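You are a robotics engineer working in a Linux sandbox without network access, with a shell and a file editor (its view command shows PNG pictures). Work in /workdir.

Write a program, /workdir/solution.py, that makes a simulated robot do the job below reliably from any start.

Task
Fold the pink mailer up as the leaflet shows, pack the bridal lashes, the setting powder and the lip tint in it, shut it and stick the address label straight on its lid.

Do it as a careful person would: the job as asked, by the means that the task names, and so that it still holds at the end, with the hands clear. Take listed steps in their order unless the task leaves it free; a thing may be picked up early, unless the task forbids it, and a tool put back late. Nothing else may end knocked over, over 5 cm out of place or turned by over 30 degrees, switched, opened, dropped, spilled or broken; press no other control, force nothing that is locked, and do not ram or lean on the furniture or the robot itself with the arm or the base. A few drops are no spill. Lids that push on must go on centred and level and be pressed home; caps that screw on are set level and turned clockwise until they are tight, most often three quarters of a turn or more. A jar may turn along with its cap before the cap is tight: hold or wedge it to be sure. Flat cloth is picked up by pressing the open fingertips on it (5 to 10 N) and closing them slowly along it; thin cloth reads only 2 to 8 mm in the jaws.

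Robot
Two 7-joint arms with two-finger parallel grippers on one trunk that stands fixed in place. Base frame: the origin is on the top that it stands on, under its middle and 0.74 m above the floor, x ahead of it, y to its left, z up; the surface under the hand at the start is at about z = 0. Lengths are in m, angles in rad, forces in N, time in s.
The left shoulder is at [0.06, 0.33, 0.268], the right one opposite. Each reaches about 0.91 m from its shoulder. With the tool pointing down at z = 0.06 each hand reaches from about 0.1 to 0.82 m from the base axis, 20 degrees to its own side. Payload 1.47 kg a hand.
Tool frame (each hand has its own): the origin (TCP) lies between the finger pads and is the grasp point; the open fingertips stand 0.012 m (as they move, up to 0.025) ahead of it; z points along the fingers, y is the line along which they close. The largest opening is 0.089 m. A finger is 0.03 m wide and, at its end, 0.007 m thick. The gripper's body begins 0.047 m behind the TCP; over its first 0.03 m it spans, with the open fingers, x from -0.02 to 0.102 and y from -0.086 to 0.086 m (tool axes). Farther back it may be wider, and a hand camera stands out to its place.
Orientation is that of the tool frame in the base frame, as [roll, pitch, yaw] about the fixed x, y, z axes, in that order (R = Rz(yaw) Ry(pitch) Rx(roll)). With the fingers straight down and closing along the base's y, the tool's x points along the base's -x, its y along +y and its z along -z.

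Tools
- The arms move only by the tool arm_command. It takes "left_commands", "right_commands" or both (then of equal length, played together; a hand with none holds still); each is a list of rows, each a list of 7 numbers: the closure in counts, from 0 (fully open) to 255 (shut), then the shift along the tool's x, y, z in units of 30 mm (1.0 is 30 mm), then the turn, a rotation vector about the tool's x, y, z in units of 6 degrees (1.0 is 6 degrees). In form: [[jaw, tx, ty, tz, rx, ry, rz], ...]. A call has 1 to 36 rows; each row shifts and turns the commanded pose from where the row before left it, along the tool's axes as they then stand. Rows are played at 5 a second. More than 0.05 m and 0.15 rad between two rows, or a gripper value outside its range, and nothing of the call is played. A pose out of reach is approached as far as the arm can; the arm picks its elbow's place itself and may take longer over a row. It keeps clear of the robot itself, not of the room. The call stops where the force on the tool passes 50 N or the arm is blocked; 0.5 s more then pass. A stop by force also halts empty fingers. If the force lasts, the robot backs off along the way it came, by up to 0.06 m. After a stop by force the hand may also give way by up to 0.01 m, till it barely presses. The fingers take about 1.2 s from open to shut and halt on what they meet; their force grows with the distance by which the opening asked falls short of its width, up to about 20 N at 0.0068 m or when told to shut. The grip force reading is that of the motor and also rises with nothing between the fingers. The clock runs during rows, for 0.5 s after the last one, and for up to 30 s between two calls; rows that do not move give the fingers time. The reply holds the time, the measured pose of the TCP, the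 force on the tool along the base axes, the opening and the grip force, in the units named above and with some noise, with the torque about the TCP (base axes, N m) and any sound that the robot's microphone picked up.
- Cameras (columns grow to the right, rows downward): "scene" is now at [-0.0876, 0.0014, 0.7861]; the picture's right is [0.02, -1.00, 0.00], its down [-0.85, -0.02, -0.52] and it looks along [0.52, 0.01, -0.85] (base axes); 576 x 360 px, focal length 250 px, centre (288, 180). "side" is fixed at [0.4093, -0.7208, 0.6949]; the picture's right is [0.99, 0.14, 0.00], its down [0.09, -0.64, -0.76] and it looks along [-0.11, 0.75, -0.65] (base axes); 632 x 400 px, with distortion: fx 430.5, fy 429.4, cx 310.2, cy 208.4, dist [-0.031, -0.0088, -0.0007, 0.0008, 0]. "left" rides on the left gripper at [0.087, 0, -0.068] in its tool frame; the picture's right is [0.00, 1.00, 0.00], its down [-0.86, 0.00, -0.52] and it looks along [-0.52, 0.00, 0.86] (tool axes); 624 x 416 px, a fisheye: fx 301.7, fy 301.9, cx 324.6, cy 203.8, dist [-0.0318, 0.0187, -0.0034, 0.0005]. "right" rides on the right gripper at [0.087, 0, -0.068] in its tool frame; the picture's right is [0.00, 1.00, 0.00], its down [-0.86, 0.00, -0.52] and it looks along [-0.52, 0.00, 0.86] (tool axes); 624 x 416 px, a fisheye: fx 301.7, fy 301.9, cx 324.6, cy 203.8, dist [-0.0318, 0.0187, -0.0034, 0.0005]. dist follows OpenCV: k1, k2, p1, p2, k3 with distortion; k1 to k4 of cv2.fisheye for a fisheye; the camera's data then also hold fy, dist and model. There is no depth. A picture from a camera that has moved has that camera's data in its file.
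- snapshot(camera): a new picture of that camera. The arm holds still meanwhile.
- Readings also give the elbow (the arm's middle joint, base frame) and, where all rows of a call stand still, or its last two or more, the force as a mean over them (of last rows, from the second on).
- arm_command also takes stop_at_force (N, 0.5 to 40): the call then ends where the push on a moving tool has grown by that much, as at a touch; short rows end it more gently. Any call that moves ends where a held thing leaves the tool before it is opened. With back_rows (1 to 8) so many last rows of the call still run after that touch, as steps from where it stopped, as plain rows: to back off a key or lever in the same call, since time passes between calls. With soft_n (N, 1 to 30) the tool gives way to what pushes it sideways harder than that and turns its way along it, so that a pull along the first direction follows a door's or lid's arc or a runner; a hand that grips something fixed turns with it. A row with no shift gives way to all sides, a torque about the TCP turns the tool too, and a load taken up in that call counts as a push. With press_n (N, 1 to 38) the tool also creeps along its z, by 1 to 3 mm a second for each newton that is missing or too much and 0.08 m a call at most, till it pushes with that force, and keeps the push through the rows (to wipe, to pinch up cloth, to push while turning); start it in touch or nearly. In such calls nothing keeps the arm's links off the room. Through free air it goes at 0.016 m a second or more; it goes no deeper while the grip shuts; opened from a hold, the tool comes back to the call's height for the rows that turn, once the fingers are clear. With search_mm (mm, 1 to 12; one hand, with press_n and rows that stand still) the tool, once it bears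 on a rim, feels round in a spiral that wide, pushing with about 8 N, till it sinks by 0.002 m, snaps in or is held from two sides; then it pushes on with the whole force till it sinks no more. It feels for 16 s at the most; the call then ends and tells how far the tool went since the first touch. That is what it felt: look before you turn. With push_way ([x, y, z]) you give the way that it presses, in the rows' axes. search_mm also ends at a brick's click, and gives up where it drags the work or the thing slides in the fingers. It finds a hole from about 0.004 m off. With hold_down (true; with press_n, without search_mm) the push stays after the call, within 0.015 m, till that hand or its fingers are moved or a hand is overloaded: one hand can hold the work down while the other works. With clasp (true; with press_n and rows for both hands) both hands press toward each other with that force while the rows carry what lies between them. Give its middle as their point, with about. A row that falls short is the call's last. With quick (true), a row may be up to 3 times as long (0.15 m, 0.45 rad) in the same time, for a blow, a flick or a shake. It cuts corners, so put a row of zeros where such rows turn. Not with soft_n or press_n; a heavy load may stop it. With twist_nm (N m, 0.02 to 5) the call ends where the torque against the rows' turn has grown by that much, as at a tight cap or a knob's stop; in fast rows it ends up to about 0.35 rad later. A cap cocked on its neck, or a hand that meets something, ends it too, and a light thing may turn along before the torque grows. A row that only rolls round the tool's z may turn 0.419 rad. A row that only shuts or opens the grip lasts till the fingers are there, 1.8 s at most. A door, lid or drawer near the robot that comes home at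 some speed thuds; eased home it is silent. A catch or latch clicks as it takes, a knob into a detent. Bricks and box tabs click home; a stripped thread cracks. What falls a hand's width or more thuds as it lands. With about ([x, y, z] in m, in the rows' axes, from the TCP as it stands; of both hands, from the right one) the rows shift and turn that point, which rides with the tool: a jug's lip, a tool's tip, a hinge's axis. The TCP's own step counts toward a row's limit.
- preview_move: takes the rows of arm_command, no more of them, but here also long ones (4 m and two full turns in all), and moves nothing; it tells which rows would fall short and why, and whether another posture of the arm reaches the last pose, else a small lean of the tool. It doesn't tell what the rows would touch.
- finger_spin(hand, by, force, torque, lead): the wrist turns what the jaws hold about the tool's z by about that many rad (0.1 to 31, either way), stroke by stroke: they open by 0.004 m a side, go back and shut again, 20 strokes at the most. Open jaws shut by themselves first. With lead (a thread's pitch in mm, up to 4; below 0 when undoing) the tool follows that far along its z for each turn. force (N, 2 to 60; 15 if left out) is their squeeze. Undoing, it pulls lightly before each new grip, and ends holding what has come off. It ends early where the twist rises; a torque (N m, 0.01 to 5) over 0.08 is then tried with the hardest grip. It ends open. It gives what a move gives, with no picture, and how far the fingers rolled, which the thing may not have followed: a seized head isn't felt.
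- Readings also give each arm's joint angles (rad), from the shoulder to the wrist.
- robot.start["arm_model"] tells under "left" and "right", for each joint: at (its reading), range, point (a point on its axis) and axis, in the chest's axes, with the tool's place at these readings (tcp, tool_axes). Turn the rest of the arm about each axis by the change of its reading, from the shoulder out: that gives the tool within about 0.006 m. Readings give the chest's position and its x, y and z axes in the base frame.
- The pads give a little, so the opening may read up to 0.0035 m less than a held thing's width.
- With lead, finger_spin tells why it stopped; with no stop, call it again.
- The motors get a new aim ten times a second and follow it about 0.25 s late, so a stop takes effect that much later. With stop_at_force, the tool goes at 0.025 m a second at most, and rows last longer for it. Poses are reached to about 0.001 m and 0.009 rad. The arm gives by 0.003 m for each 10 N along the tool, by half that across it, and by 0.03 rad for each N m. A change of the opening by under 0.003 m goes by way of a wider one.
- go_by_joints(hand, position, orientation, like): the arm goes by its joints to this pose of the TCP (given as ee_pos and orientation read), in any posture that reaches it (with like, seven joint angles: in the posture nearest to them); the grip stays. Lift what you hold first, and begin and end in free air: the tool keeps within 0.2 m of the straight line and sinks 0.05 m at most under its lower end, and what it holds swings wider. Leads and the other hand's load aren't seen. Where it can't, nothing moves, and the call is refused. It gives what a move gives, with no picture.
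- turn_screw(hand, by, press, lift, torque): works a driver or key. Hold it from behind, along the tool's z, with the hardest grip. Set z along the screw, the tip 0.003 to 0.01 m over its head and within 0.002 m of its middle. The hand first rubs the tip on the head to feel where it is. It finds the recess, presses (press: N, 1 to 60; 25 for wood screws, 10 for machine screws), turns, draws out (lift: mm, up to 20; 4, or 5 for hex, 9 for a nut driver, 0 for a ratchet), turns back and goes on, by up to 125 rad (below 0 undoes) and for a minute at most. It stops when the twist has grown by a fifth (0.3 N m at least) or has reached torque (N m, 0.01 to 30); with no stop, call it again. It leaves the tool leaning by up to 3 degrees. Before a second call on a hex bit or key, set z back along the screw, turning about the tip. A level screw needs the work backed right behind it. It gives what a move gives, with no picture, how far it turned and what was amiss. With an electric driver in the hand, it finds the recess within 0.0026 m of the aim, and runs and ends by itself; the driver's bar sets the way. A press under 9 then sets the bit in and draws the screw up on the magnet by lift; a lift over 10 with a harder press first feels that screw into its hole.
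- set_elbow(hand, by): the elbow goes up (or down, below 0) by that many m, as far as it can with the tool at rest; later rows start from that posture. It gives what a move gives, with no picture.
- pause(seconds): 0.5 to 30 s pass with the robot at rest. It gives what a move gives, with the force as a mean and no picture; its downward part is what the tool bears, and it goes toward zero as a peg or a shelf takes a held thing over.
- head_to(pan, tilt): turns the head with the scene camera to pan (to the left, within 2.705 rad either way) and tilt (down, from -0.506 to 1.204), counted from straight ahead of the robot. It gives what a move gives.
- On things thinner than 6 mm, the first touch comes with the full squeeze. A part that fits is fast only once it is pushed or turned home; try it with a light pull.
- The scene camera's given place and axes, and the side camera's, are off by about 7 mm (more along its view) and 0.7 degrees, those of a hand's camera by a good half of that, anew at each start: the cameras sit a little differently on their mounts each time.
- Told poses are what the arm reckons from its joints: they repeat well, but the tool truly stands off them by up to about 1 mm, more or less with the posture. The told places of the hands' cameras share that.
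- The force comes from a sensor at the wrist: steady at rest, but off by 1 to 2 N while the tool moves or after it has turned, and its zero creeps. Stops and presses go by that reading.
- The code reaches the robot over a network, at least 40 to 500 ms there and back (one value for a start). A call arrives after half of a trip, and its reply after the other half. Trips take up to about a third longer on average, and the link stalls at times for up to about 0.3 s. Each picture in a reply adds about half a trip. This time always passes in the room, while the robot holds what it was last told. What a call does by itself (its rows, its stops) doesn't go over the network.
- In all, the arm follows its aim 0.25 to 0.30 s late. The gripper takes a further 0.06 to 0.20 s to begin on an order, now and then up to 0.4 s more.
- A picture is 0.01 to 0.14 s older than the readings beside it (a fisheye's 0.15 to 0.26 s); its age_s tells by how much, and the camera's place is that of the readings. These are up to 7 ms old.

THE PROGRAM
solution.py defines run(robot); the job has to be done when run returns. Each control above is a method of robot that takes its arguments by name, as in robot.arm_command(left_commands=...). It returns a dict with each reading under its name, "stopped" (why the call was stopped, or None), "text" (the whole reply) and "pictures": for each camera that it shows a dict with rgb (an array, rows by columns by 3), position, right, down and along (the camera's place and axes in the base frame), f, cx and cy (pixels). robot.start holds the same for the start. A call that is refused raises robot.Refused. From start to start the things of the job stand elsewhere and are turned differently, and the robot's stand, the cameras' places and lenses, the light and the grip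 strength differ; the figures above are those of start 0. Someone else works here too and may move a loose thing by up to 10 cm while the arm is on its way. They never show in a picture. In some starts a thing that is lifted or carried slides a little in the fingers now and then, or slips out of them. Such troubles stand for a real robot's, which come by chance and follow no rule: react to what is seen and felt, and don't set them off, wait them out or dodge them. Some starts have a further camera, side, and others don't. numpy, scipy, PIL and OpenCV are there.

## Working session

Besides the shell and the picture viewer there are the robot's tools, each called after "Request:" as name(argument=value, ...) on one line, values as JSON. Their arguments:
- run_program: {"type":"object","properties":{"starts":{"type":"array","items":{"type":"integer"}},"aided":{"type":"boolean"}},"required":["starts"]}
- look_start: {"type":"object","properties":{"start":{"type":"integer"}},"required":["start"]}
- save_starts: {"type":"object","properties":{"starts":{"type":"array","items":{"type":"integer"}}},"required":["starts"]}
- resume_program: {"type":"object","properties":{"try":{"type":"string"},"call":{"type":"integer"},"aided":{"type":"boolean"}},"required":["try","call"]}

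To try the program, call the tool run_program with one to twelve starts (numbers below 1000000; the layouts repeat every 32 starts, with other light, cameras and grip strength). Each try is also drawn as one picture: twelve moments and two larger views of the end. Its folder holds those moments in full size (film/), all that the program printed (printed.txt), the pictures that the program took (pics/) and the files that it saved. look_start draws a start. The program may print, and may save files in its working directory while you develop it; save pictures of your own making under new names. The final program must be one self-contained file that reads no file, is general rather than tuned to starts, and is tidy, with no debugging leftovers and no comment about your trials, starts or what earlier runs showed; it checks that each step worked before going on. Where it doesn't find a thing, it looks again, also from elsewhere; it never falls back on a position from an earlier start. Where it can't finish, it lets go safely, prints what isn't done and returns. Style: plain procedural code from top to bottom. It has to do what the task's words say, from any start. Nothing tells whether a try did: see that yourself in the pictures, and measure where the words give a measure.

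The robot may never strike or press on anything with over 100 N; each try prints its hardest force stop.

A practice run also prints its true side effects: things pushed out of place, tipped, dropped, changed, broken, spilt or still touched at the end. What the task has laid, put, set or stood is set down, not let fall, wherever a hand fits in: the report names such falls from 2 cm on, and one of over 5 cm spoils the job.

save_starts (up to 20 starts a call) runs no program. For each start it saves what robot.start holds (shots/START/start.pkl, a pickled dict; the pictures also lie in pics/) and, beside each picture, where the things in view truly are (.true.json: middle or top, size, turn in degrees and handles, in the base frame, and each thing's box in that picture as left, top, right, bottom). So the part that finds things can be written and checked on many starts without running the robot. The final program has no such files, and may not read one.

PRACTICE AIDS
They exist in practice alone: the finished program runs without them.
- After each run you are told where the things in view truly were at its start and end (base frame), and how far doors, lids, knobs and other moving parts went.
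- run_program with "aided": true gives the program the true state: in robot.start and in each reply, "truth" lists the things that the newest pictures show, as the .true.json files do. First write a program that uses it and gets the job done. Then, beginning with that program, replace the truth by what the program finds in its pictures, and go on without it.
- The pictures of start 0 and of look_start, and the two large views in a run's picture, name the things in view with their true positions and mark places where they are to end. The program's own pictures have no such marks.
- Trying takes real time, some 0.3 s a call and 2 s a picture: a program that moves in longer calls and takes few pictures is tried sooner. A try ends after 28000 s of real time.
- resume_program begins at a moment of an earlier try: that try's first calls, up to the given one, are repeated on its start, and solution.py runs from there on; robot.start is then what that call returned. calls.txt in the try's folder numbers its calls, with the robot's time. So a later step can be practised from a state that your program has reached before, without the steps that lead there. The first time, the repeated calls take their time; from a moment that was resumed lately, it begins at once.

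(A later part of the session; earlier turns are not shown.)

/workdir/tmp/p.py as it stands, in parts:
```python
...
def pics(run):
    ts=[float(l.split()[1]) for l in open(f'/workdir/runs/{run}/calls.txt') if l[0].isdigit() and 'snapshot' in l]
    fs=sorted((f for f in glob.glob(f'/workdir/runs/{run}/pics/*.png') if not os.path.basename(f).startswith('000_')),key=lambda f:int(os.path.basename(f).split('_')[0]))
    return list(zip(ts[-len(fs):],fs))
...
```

```bash
cd /workdir && cmp solution.py old/solution_124_final.py && echo same && wc -l solution.py && ls runs | grep '^124' && for s in 208 210 217 219; do echo "== $s"; cat runs/124_start$s/printed.txt | tail -15; ls runs/124_start$s; done
```

```text
same
1571 solution.py
124_start208
124_start209
124_start210
124_start211
124_start212
124_start213
124_start214
124_start215
124_start216
124_start217
124_start218
124_start219
== 208
The mailer is folded, packed, shut and labelled.
calls.txt
film
film.png
pics
printed.txt
solution.py
== 210
Trying to lock the other side: the side wall did not click home.
Trying to lock the other side: the side wall did not click home.
The mailer is folded, packed, shut and labelled.
calls.txt
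film
film.png
pics
printed.txt
solution.py
== 217
The mailer is folded, packed, shut and labelled.
calls.txt
film
film.png
pics
printed.txt
solution.py
== 219
Trying to lock one side: the side wall did not click home.
Trying to lock one side: the side wall did not click home.
Trying to lock one side: the side wall did not click home.
Trying to lock one side: the side wall did not click home.
Not done: lock one side, lock the other side, pack the bridal lashes, pack the setting powder, pack the lip tint, fold one wing, fold the other wing, bend the tuck flap, shut the lid, make room for the label, take the label, lay the label on, press the label down.
calls.txt
film
film.png
pics
printed.txt
solution.py
```

View /workdir/runs/124_start219/film.png

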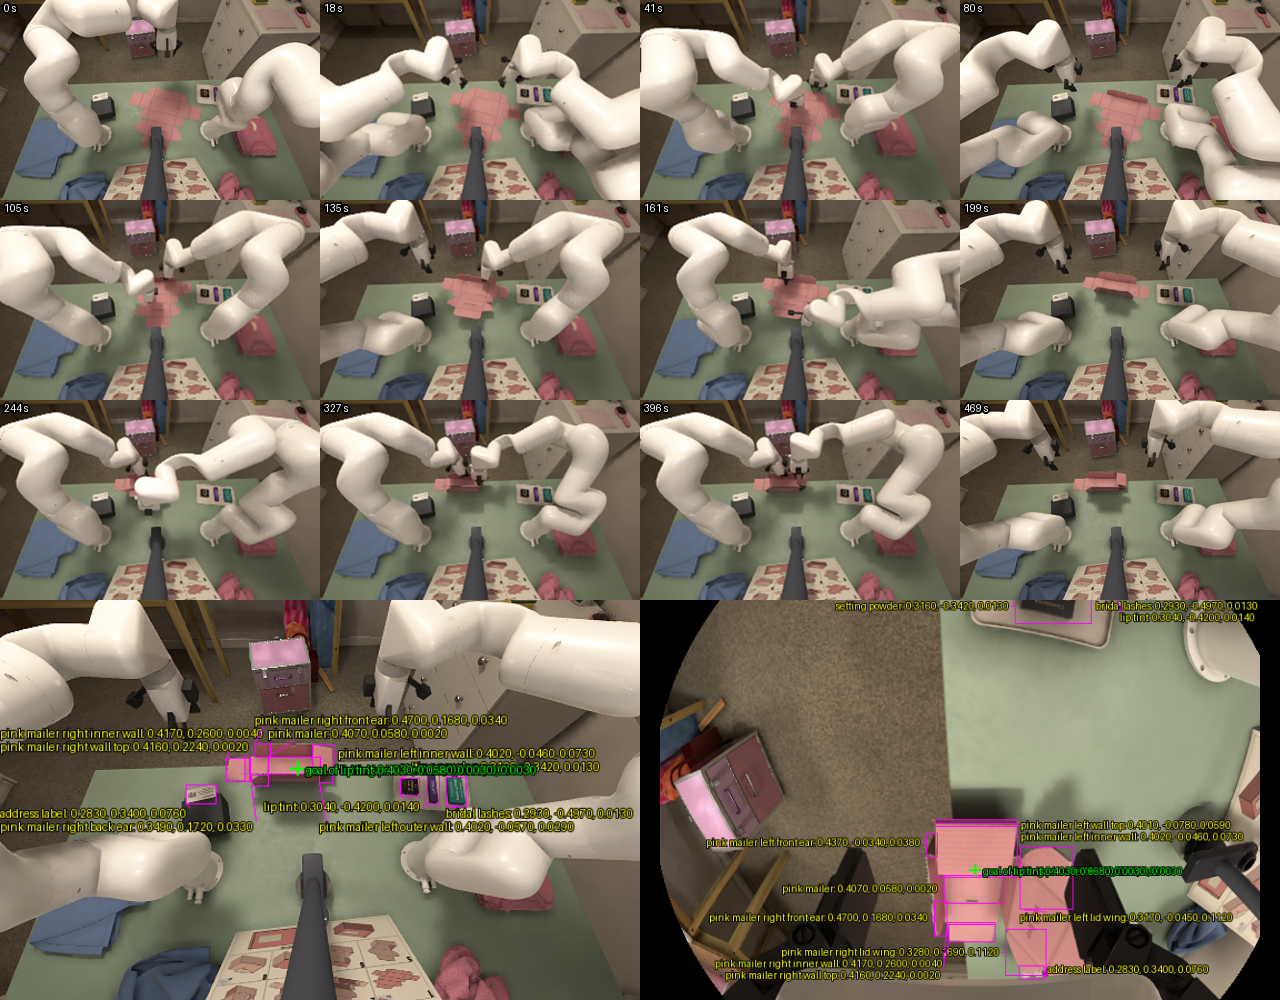

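View /workdir/runs/124_start210/film.png

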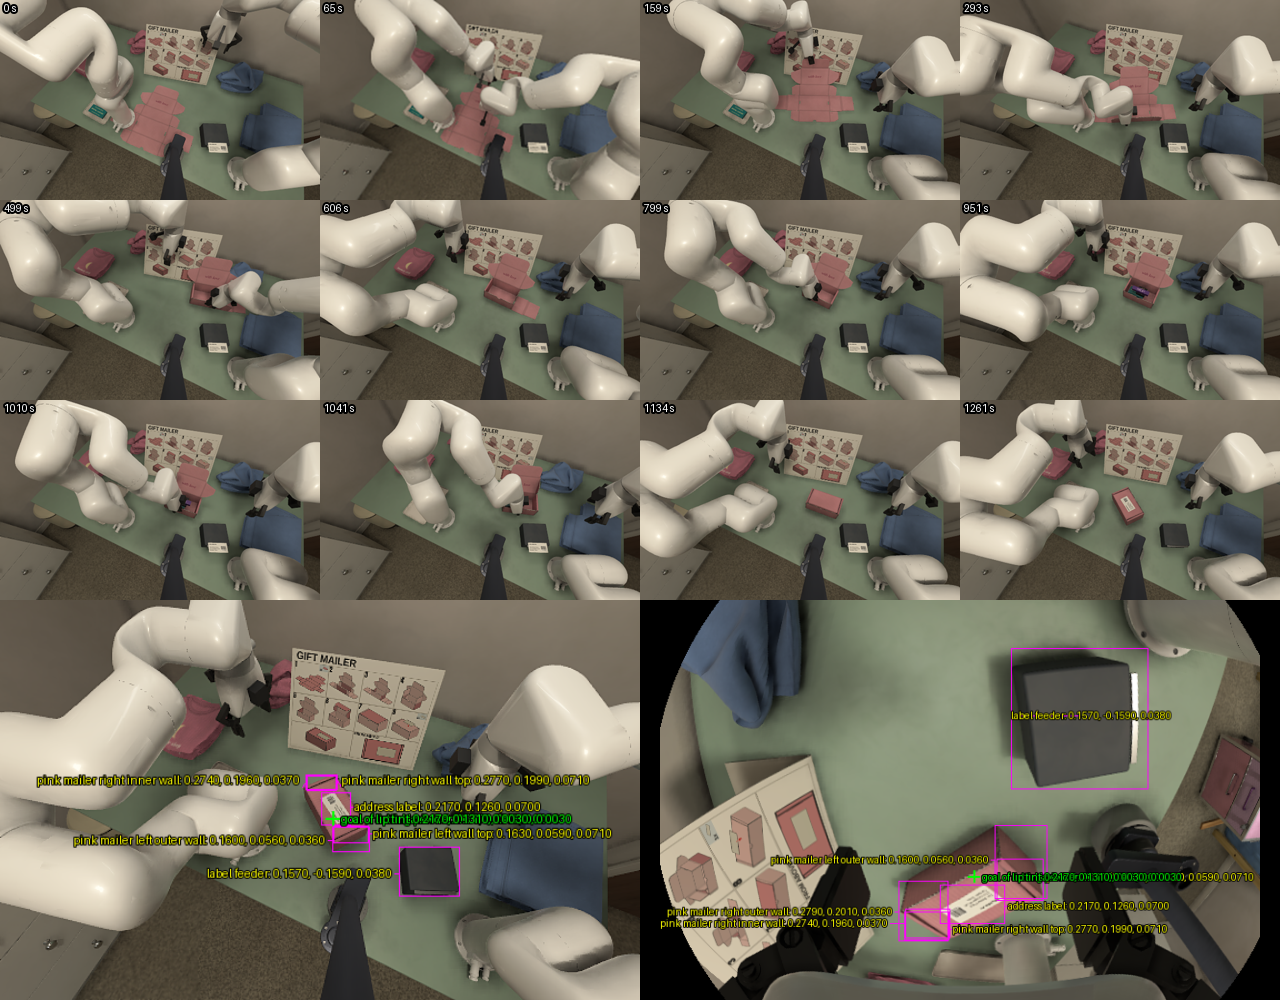

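```bash
cd /workdir && cat tmp/p.py; for s in 208 210 217; do echo "== $s"; ls runs/124_start$s/pics | grep png | wc -l; ls runs/124_start$s/film; done; head -30 runs/124_start208/calls.txt; ls runs/124_start208/pics | tail -12
```

```text
# p.py cols scale RUN:t0-t1:cams[:x0,y0,x1,y1] ...   montage of a run's pictures by time -> tmp/o.png
import sys,glob,os,cv2,numpy as np
def pics(run):
    ts=[float(l.split()[1]) for l in open(f'/workdir/runs/{run}/calls.txt') if l[0].isdigit() and 'snapshot' in l]
    fs=sorted((f for f in glob.glob(f'/workdir/runs/{run}/pics/*.png') if not os.path.basename(f).startswith('000_')),key=lambda f:int(os.path.basename(f).split('_')[0]))
    return list(zip(ts[-len(fs):],fs))
if __name__=='__main__':
    if os.path.exists('/workdir/tmp/o.png'): os.remove('/workdir/tmp/o.png')
    cols,sc=int(sys.argv[1]),float(sys.argv[2]); ims=[]
    for a in sys.argv[3:]:
        run,span,cams,*crop=a.split(':'); t0,t1=map(float,span.split('-'))
        for t,f in pics(run):
            cam=f.split('_')[-1][:-4]
            if t0<=t<=t1 and cam in cams:
                im=cv2.imread(f)
                if crop: x0,y0,x1,y1=map(int,crop[0].split(',')); im=im[y0:y1,x0:x1]
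                im=cv2.resize(im,None,fx=sc,fy=sc,interpolation=cv2.INTER_CUBIC if sc>1 else cv2.INTER_AREA)
                cv2.putText(im,f"{run.split('start')[1]} {t:.0f}s {os.path.basename(f)[:-4]}",(4,14),0,0.45,(0,255,255),1); ims.append(im)
    H=max(i.shape[0] for i in ims);W=max(i.shape[1] for i in ims); cols=min(cols,len(ims))
    M=np.zeros(((len(ims)+cols-1)//cols*H,cols*W,3),np.uint8)
    for k,i in enumerate(ims): M[k//cols*H:k//cols*H+i.shape[0],k%cols*W:k%cols*W+i.shape[1]]=i
    cv2.imwrite('/workdir/tmp/o.png',M); print(len(ims),M.shape)
== 208
129
00_0s.png
01_79s.png
02_143s.png
03_277s.png
04_449s.png
05_604s.png
06_699s.png
07_852s.png
08_925s.png
09_999s.png
10_1066s.png
11_1220s.png
== 210
152
00_0s.png
01_65s.png
02_159s.png
03_293s.png
04_499s.png
05_606s.png
06_799s.png
07_951s.png
08_1010s.png
09_1041s.png
10_1134s.png
11_1261s.png
== 217
110
00_0s.png
01_42s.png
02_88s.png
03_139s.png
04_207s.png
05_303s.png
06_392s.png
07_490s.png
08_532s.png
09_572s.png
10_663s.png
11_776s.png
1 6.3 s arm_command
2 7.7 s pause
3 8.2 s snapshot
4 8.9 s snapshot
5 11.7 s arm_command
6 13.1 s pause
7 13.6 s snapshot
8 14.1 s snapshot
9 15.9 s pause
10 16.5 s snapshot
11 22.2 s arm_command
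12 23.6 s pause
13 24.0 s snapshot
14 24.7 s snapshot
15 29.3 s arm_command
16 30.7 s pause
17 31.1 s snapshot
18 31.7 s snapshot
19 36.8 s pause
20 37.2 s snapshot
21 37.9 s snapshot
22 38.5 s snapshot
23 47.2 s arm_command
24 49.7 s arm_command
25 57.9 s arm_command
26 60.0 s arm_command
27 61.6 s arm_command
28 63.1 s arm_command
29 64.6 s arm_command
30 66.2 s arm_command
502_scene.json
502_scene.png
505_right.json
505_right.png
513_right.json
513_right.png
517_left.json
517_left.png
530_left.json
530_left.png
551_left.json
551_left.png
```

View /workdir/runs/124_start208/film.png

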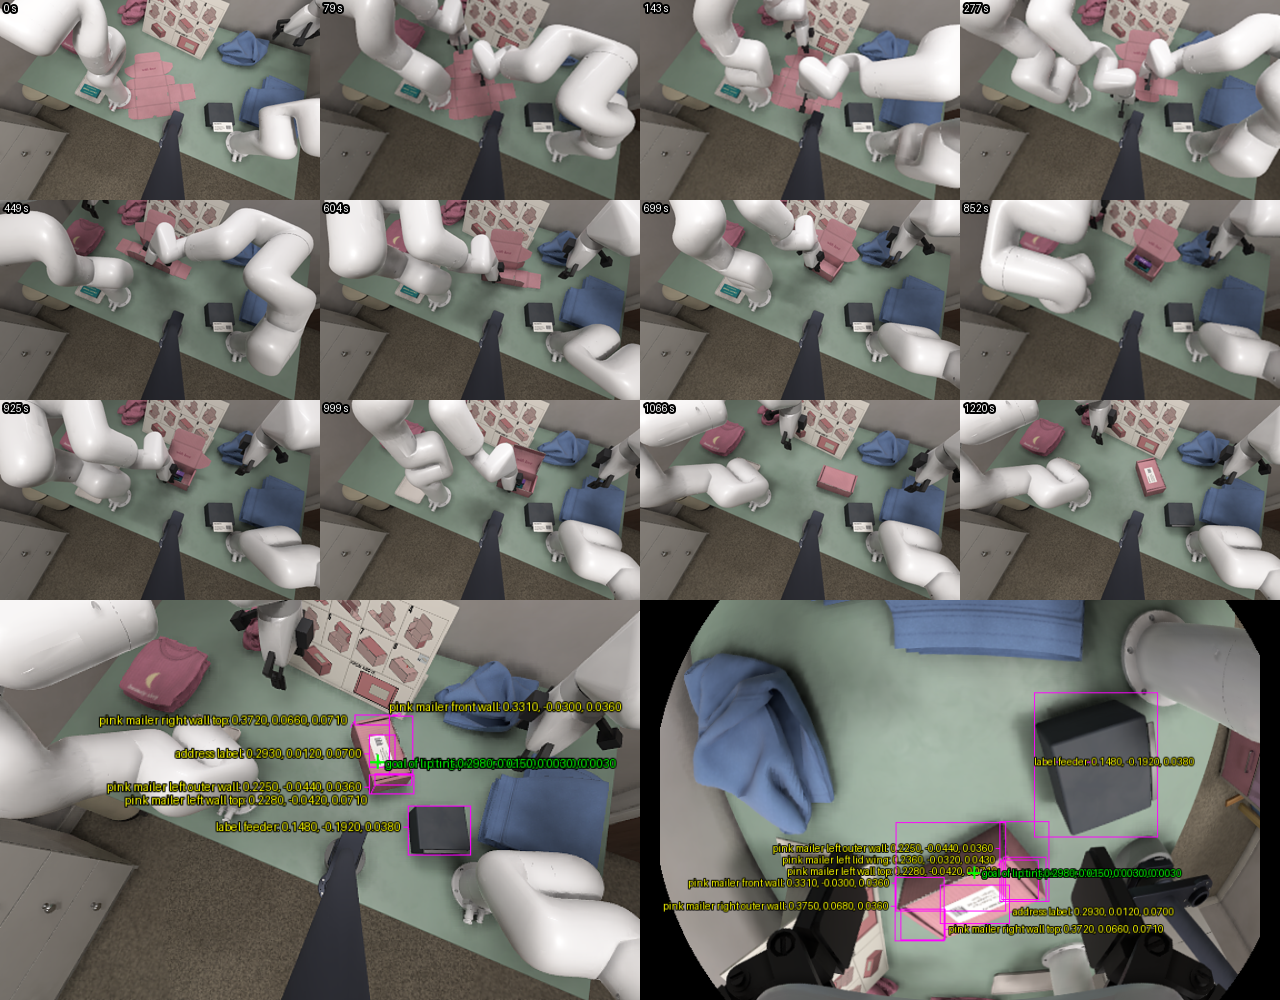

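View /workdir/runs/124_start217/film.png

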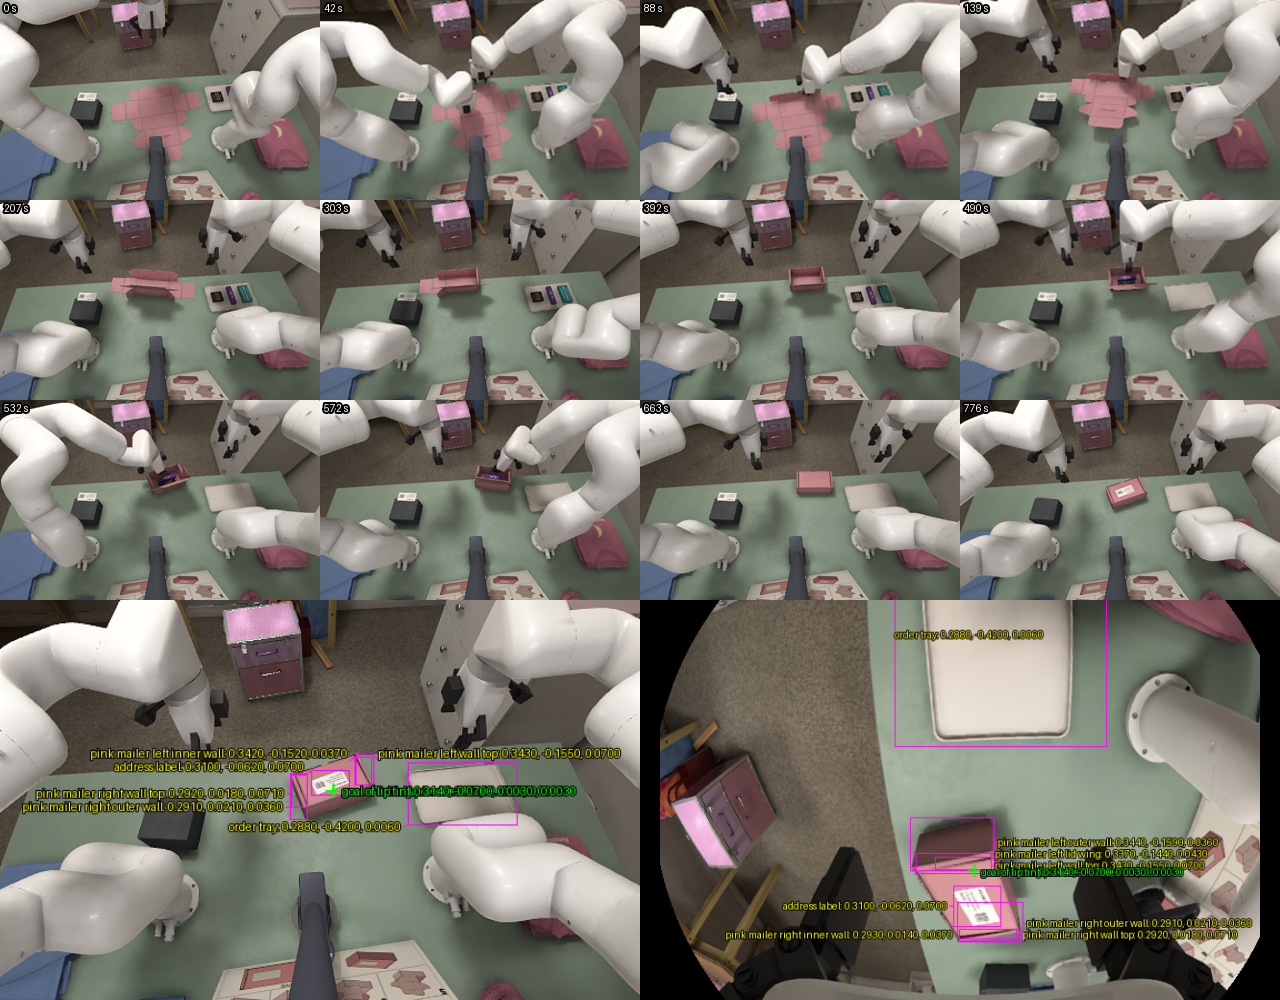

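```bash
cd /workdir && python3 tmp/p.py 5 0.55 124_start208:760-880:left,right 124_start210:840-960:left,right 124_start217:410-490:left,right && cp tmp/o.png tmp/pack124.png
python3 - <<'E'
import sys,cv2,numpy as np
sys.path.insert(0,'/workdir/tmp')
from p import pics
ims=[]
for s in range(208,220):
    t,f=pics(f'124_start{s}')[-1]
    im=cv2.resize(cv2.imread(f),(468,312),interpolation=cv2.INTER_AREA)
    cv2.putText(im,f'{s} {t:.0f}s',(4,16),0,0.55,(0,255,255),1); ims.append(im)
cv2.imwrite('/workdir/tmp/last124.png',np.vstack([np.hstack(ims[i:i+4]) for i in (0,4,8)]))
E
for s in $(seq 208 219); do echo "== $s"; cat runs/124_start$s/printed.txt | cut -c1-150; done
```

```text
49 (2290, 1715, 3)
== 208
The mailer is folded, packed, shut and labelled.
== 209
The mailer is folded, packed, shut and labelled.
== 210
Trying to lock the other side: the side wall did not click home.
Trying to lock the other side: the side wall did not click home.
The mailer is folded, packed, shut and labelled.
== 211
The mailer is folded, packed, shut and labelled.
== 212
The mailer is folded, packed, shut and labelled.
== 213
The mailer is folded, packed, shut and labelled.
== 214
The mailer is folded, packed, shut and labelled.
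== 215
The mailer is folded, packed, shut and labelled.
== 216
The mailer is folded, packed, shut and labelled.
== 217
The mailer is folded, packed, shut and labelled.
== 218
The mailer is folded, packed, shut and labelled.
== 219
Trying to lock one side: the side wall did not click home.
Trying to lock one side: the side wall did not click home.
Trying to lock one side: the side wall did not click home.
Trying to lock one side: the side wall did not click home.
Not done: lock one side, lock the other side, pack the bridal lashes, pack the setting powder, pack the lip tint, fold one wing, fold the other wing, 
```

View /workdir/tmp/pack124.png

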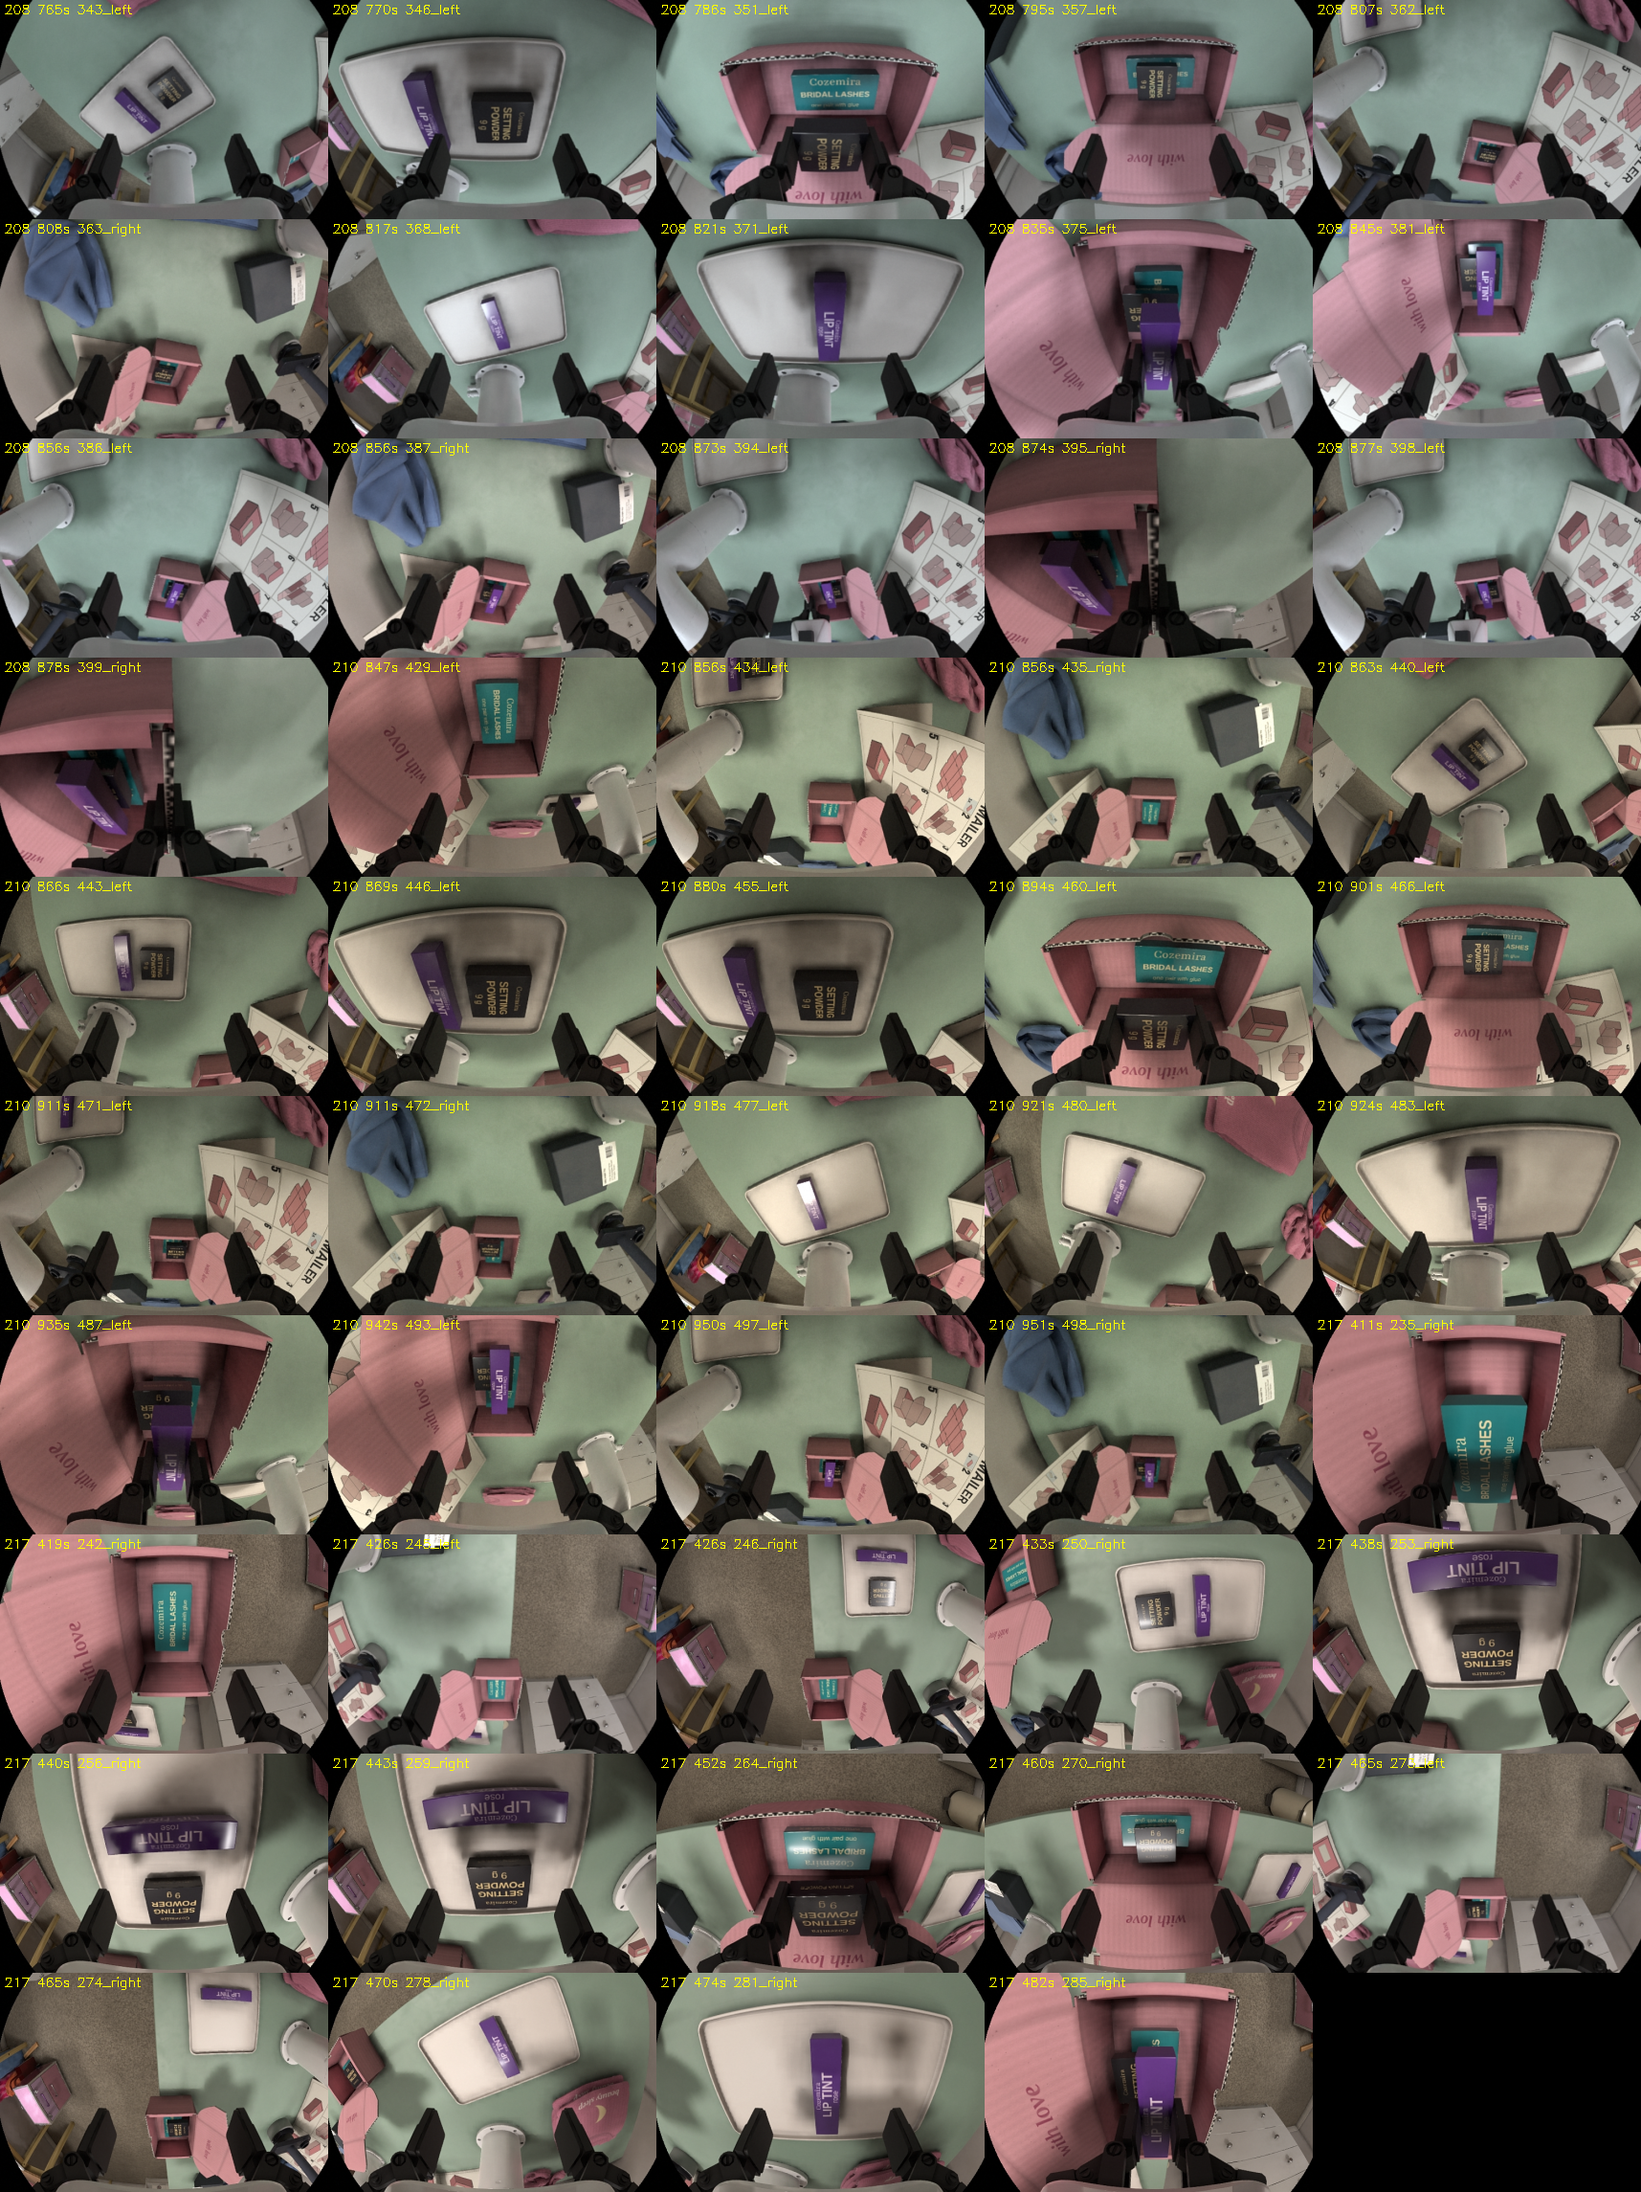

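View /workdir/tmp/last124.png

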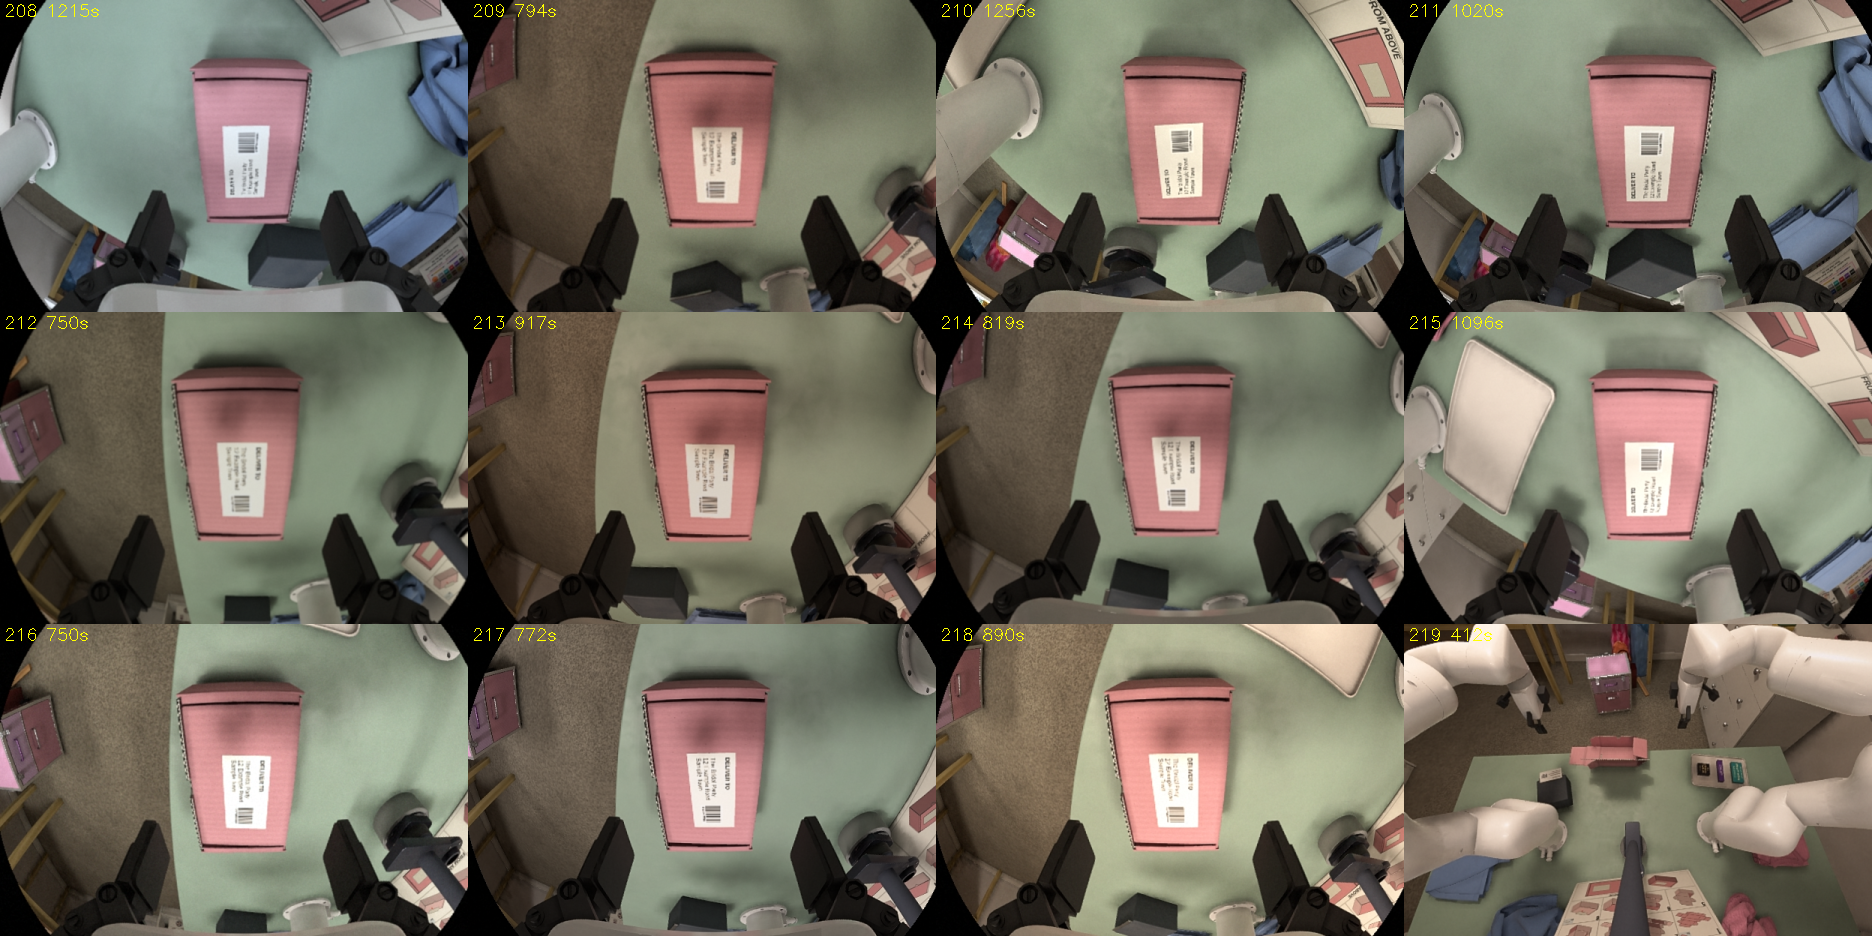

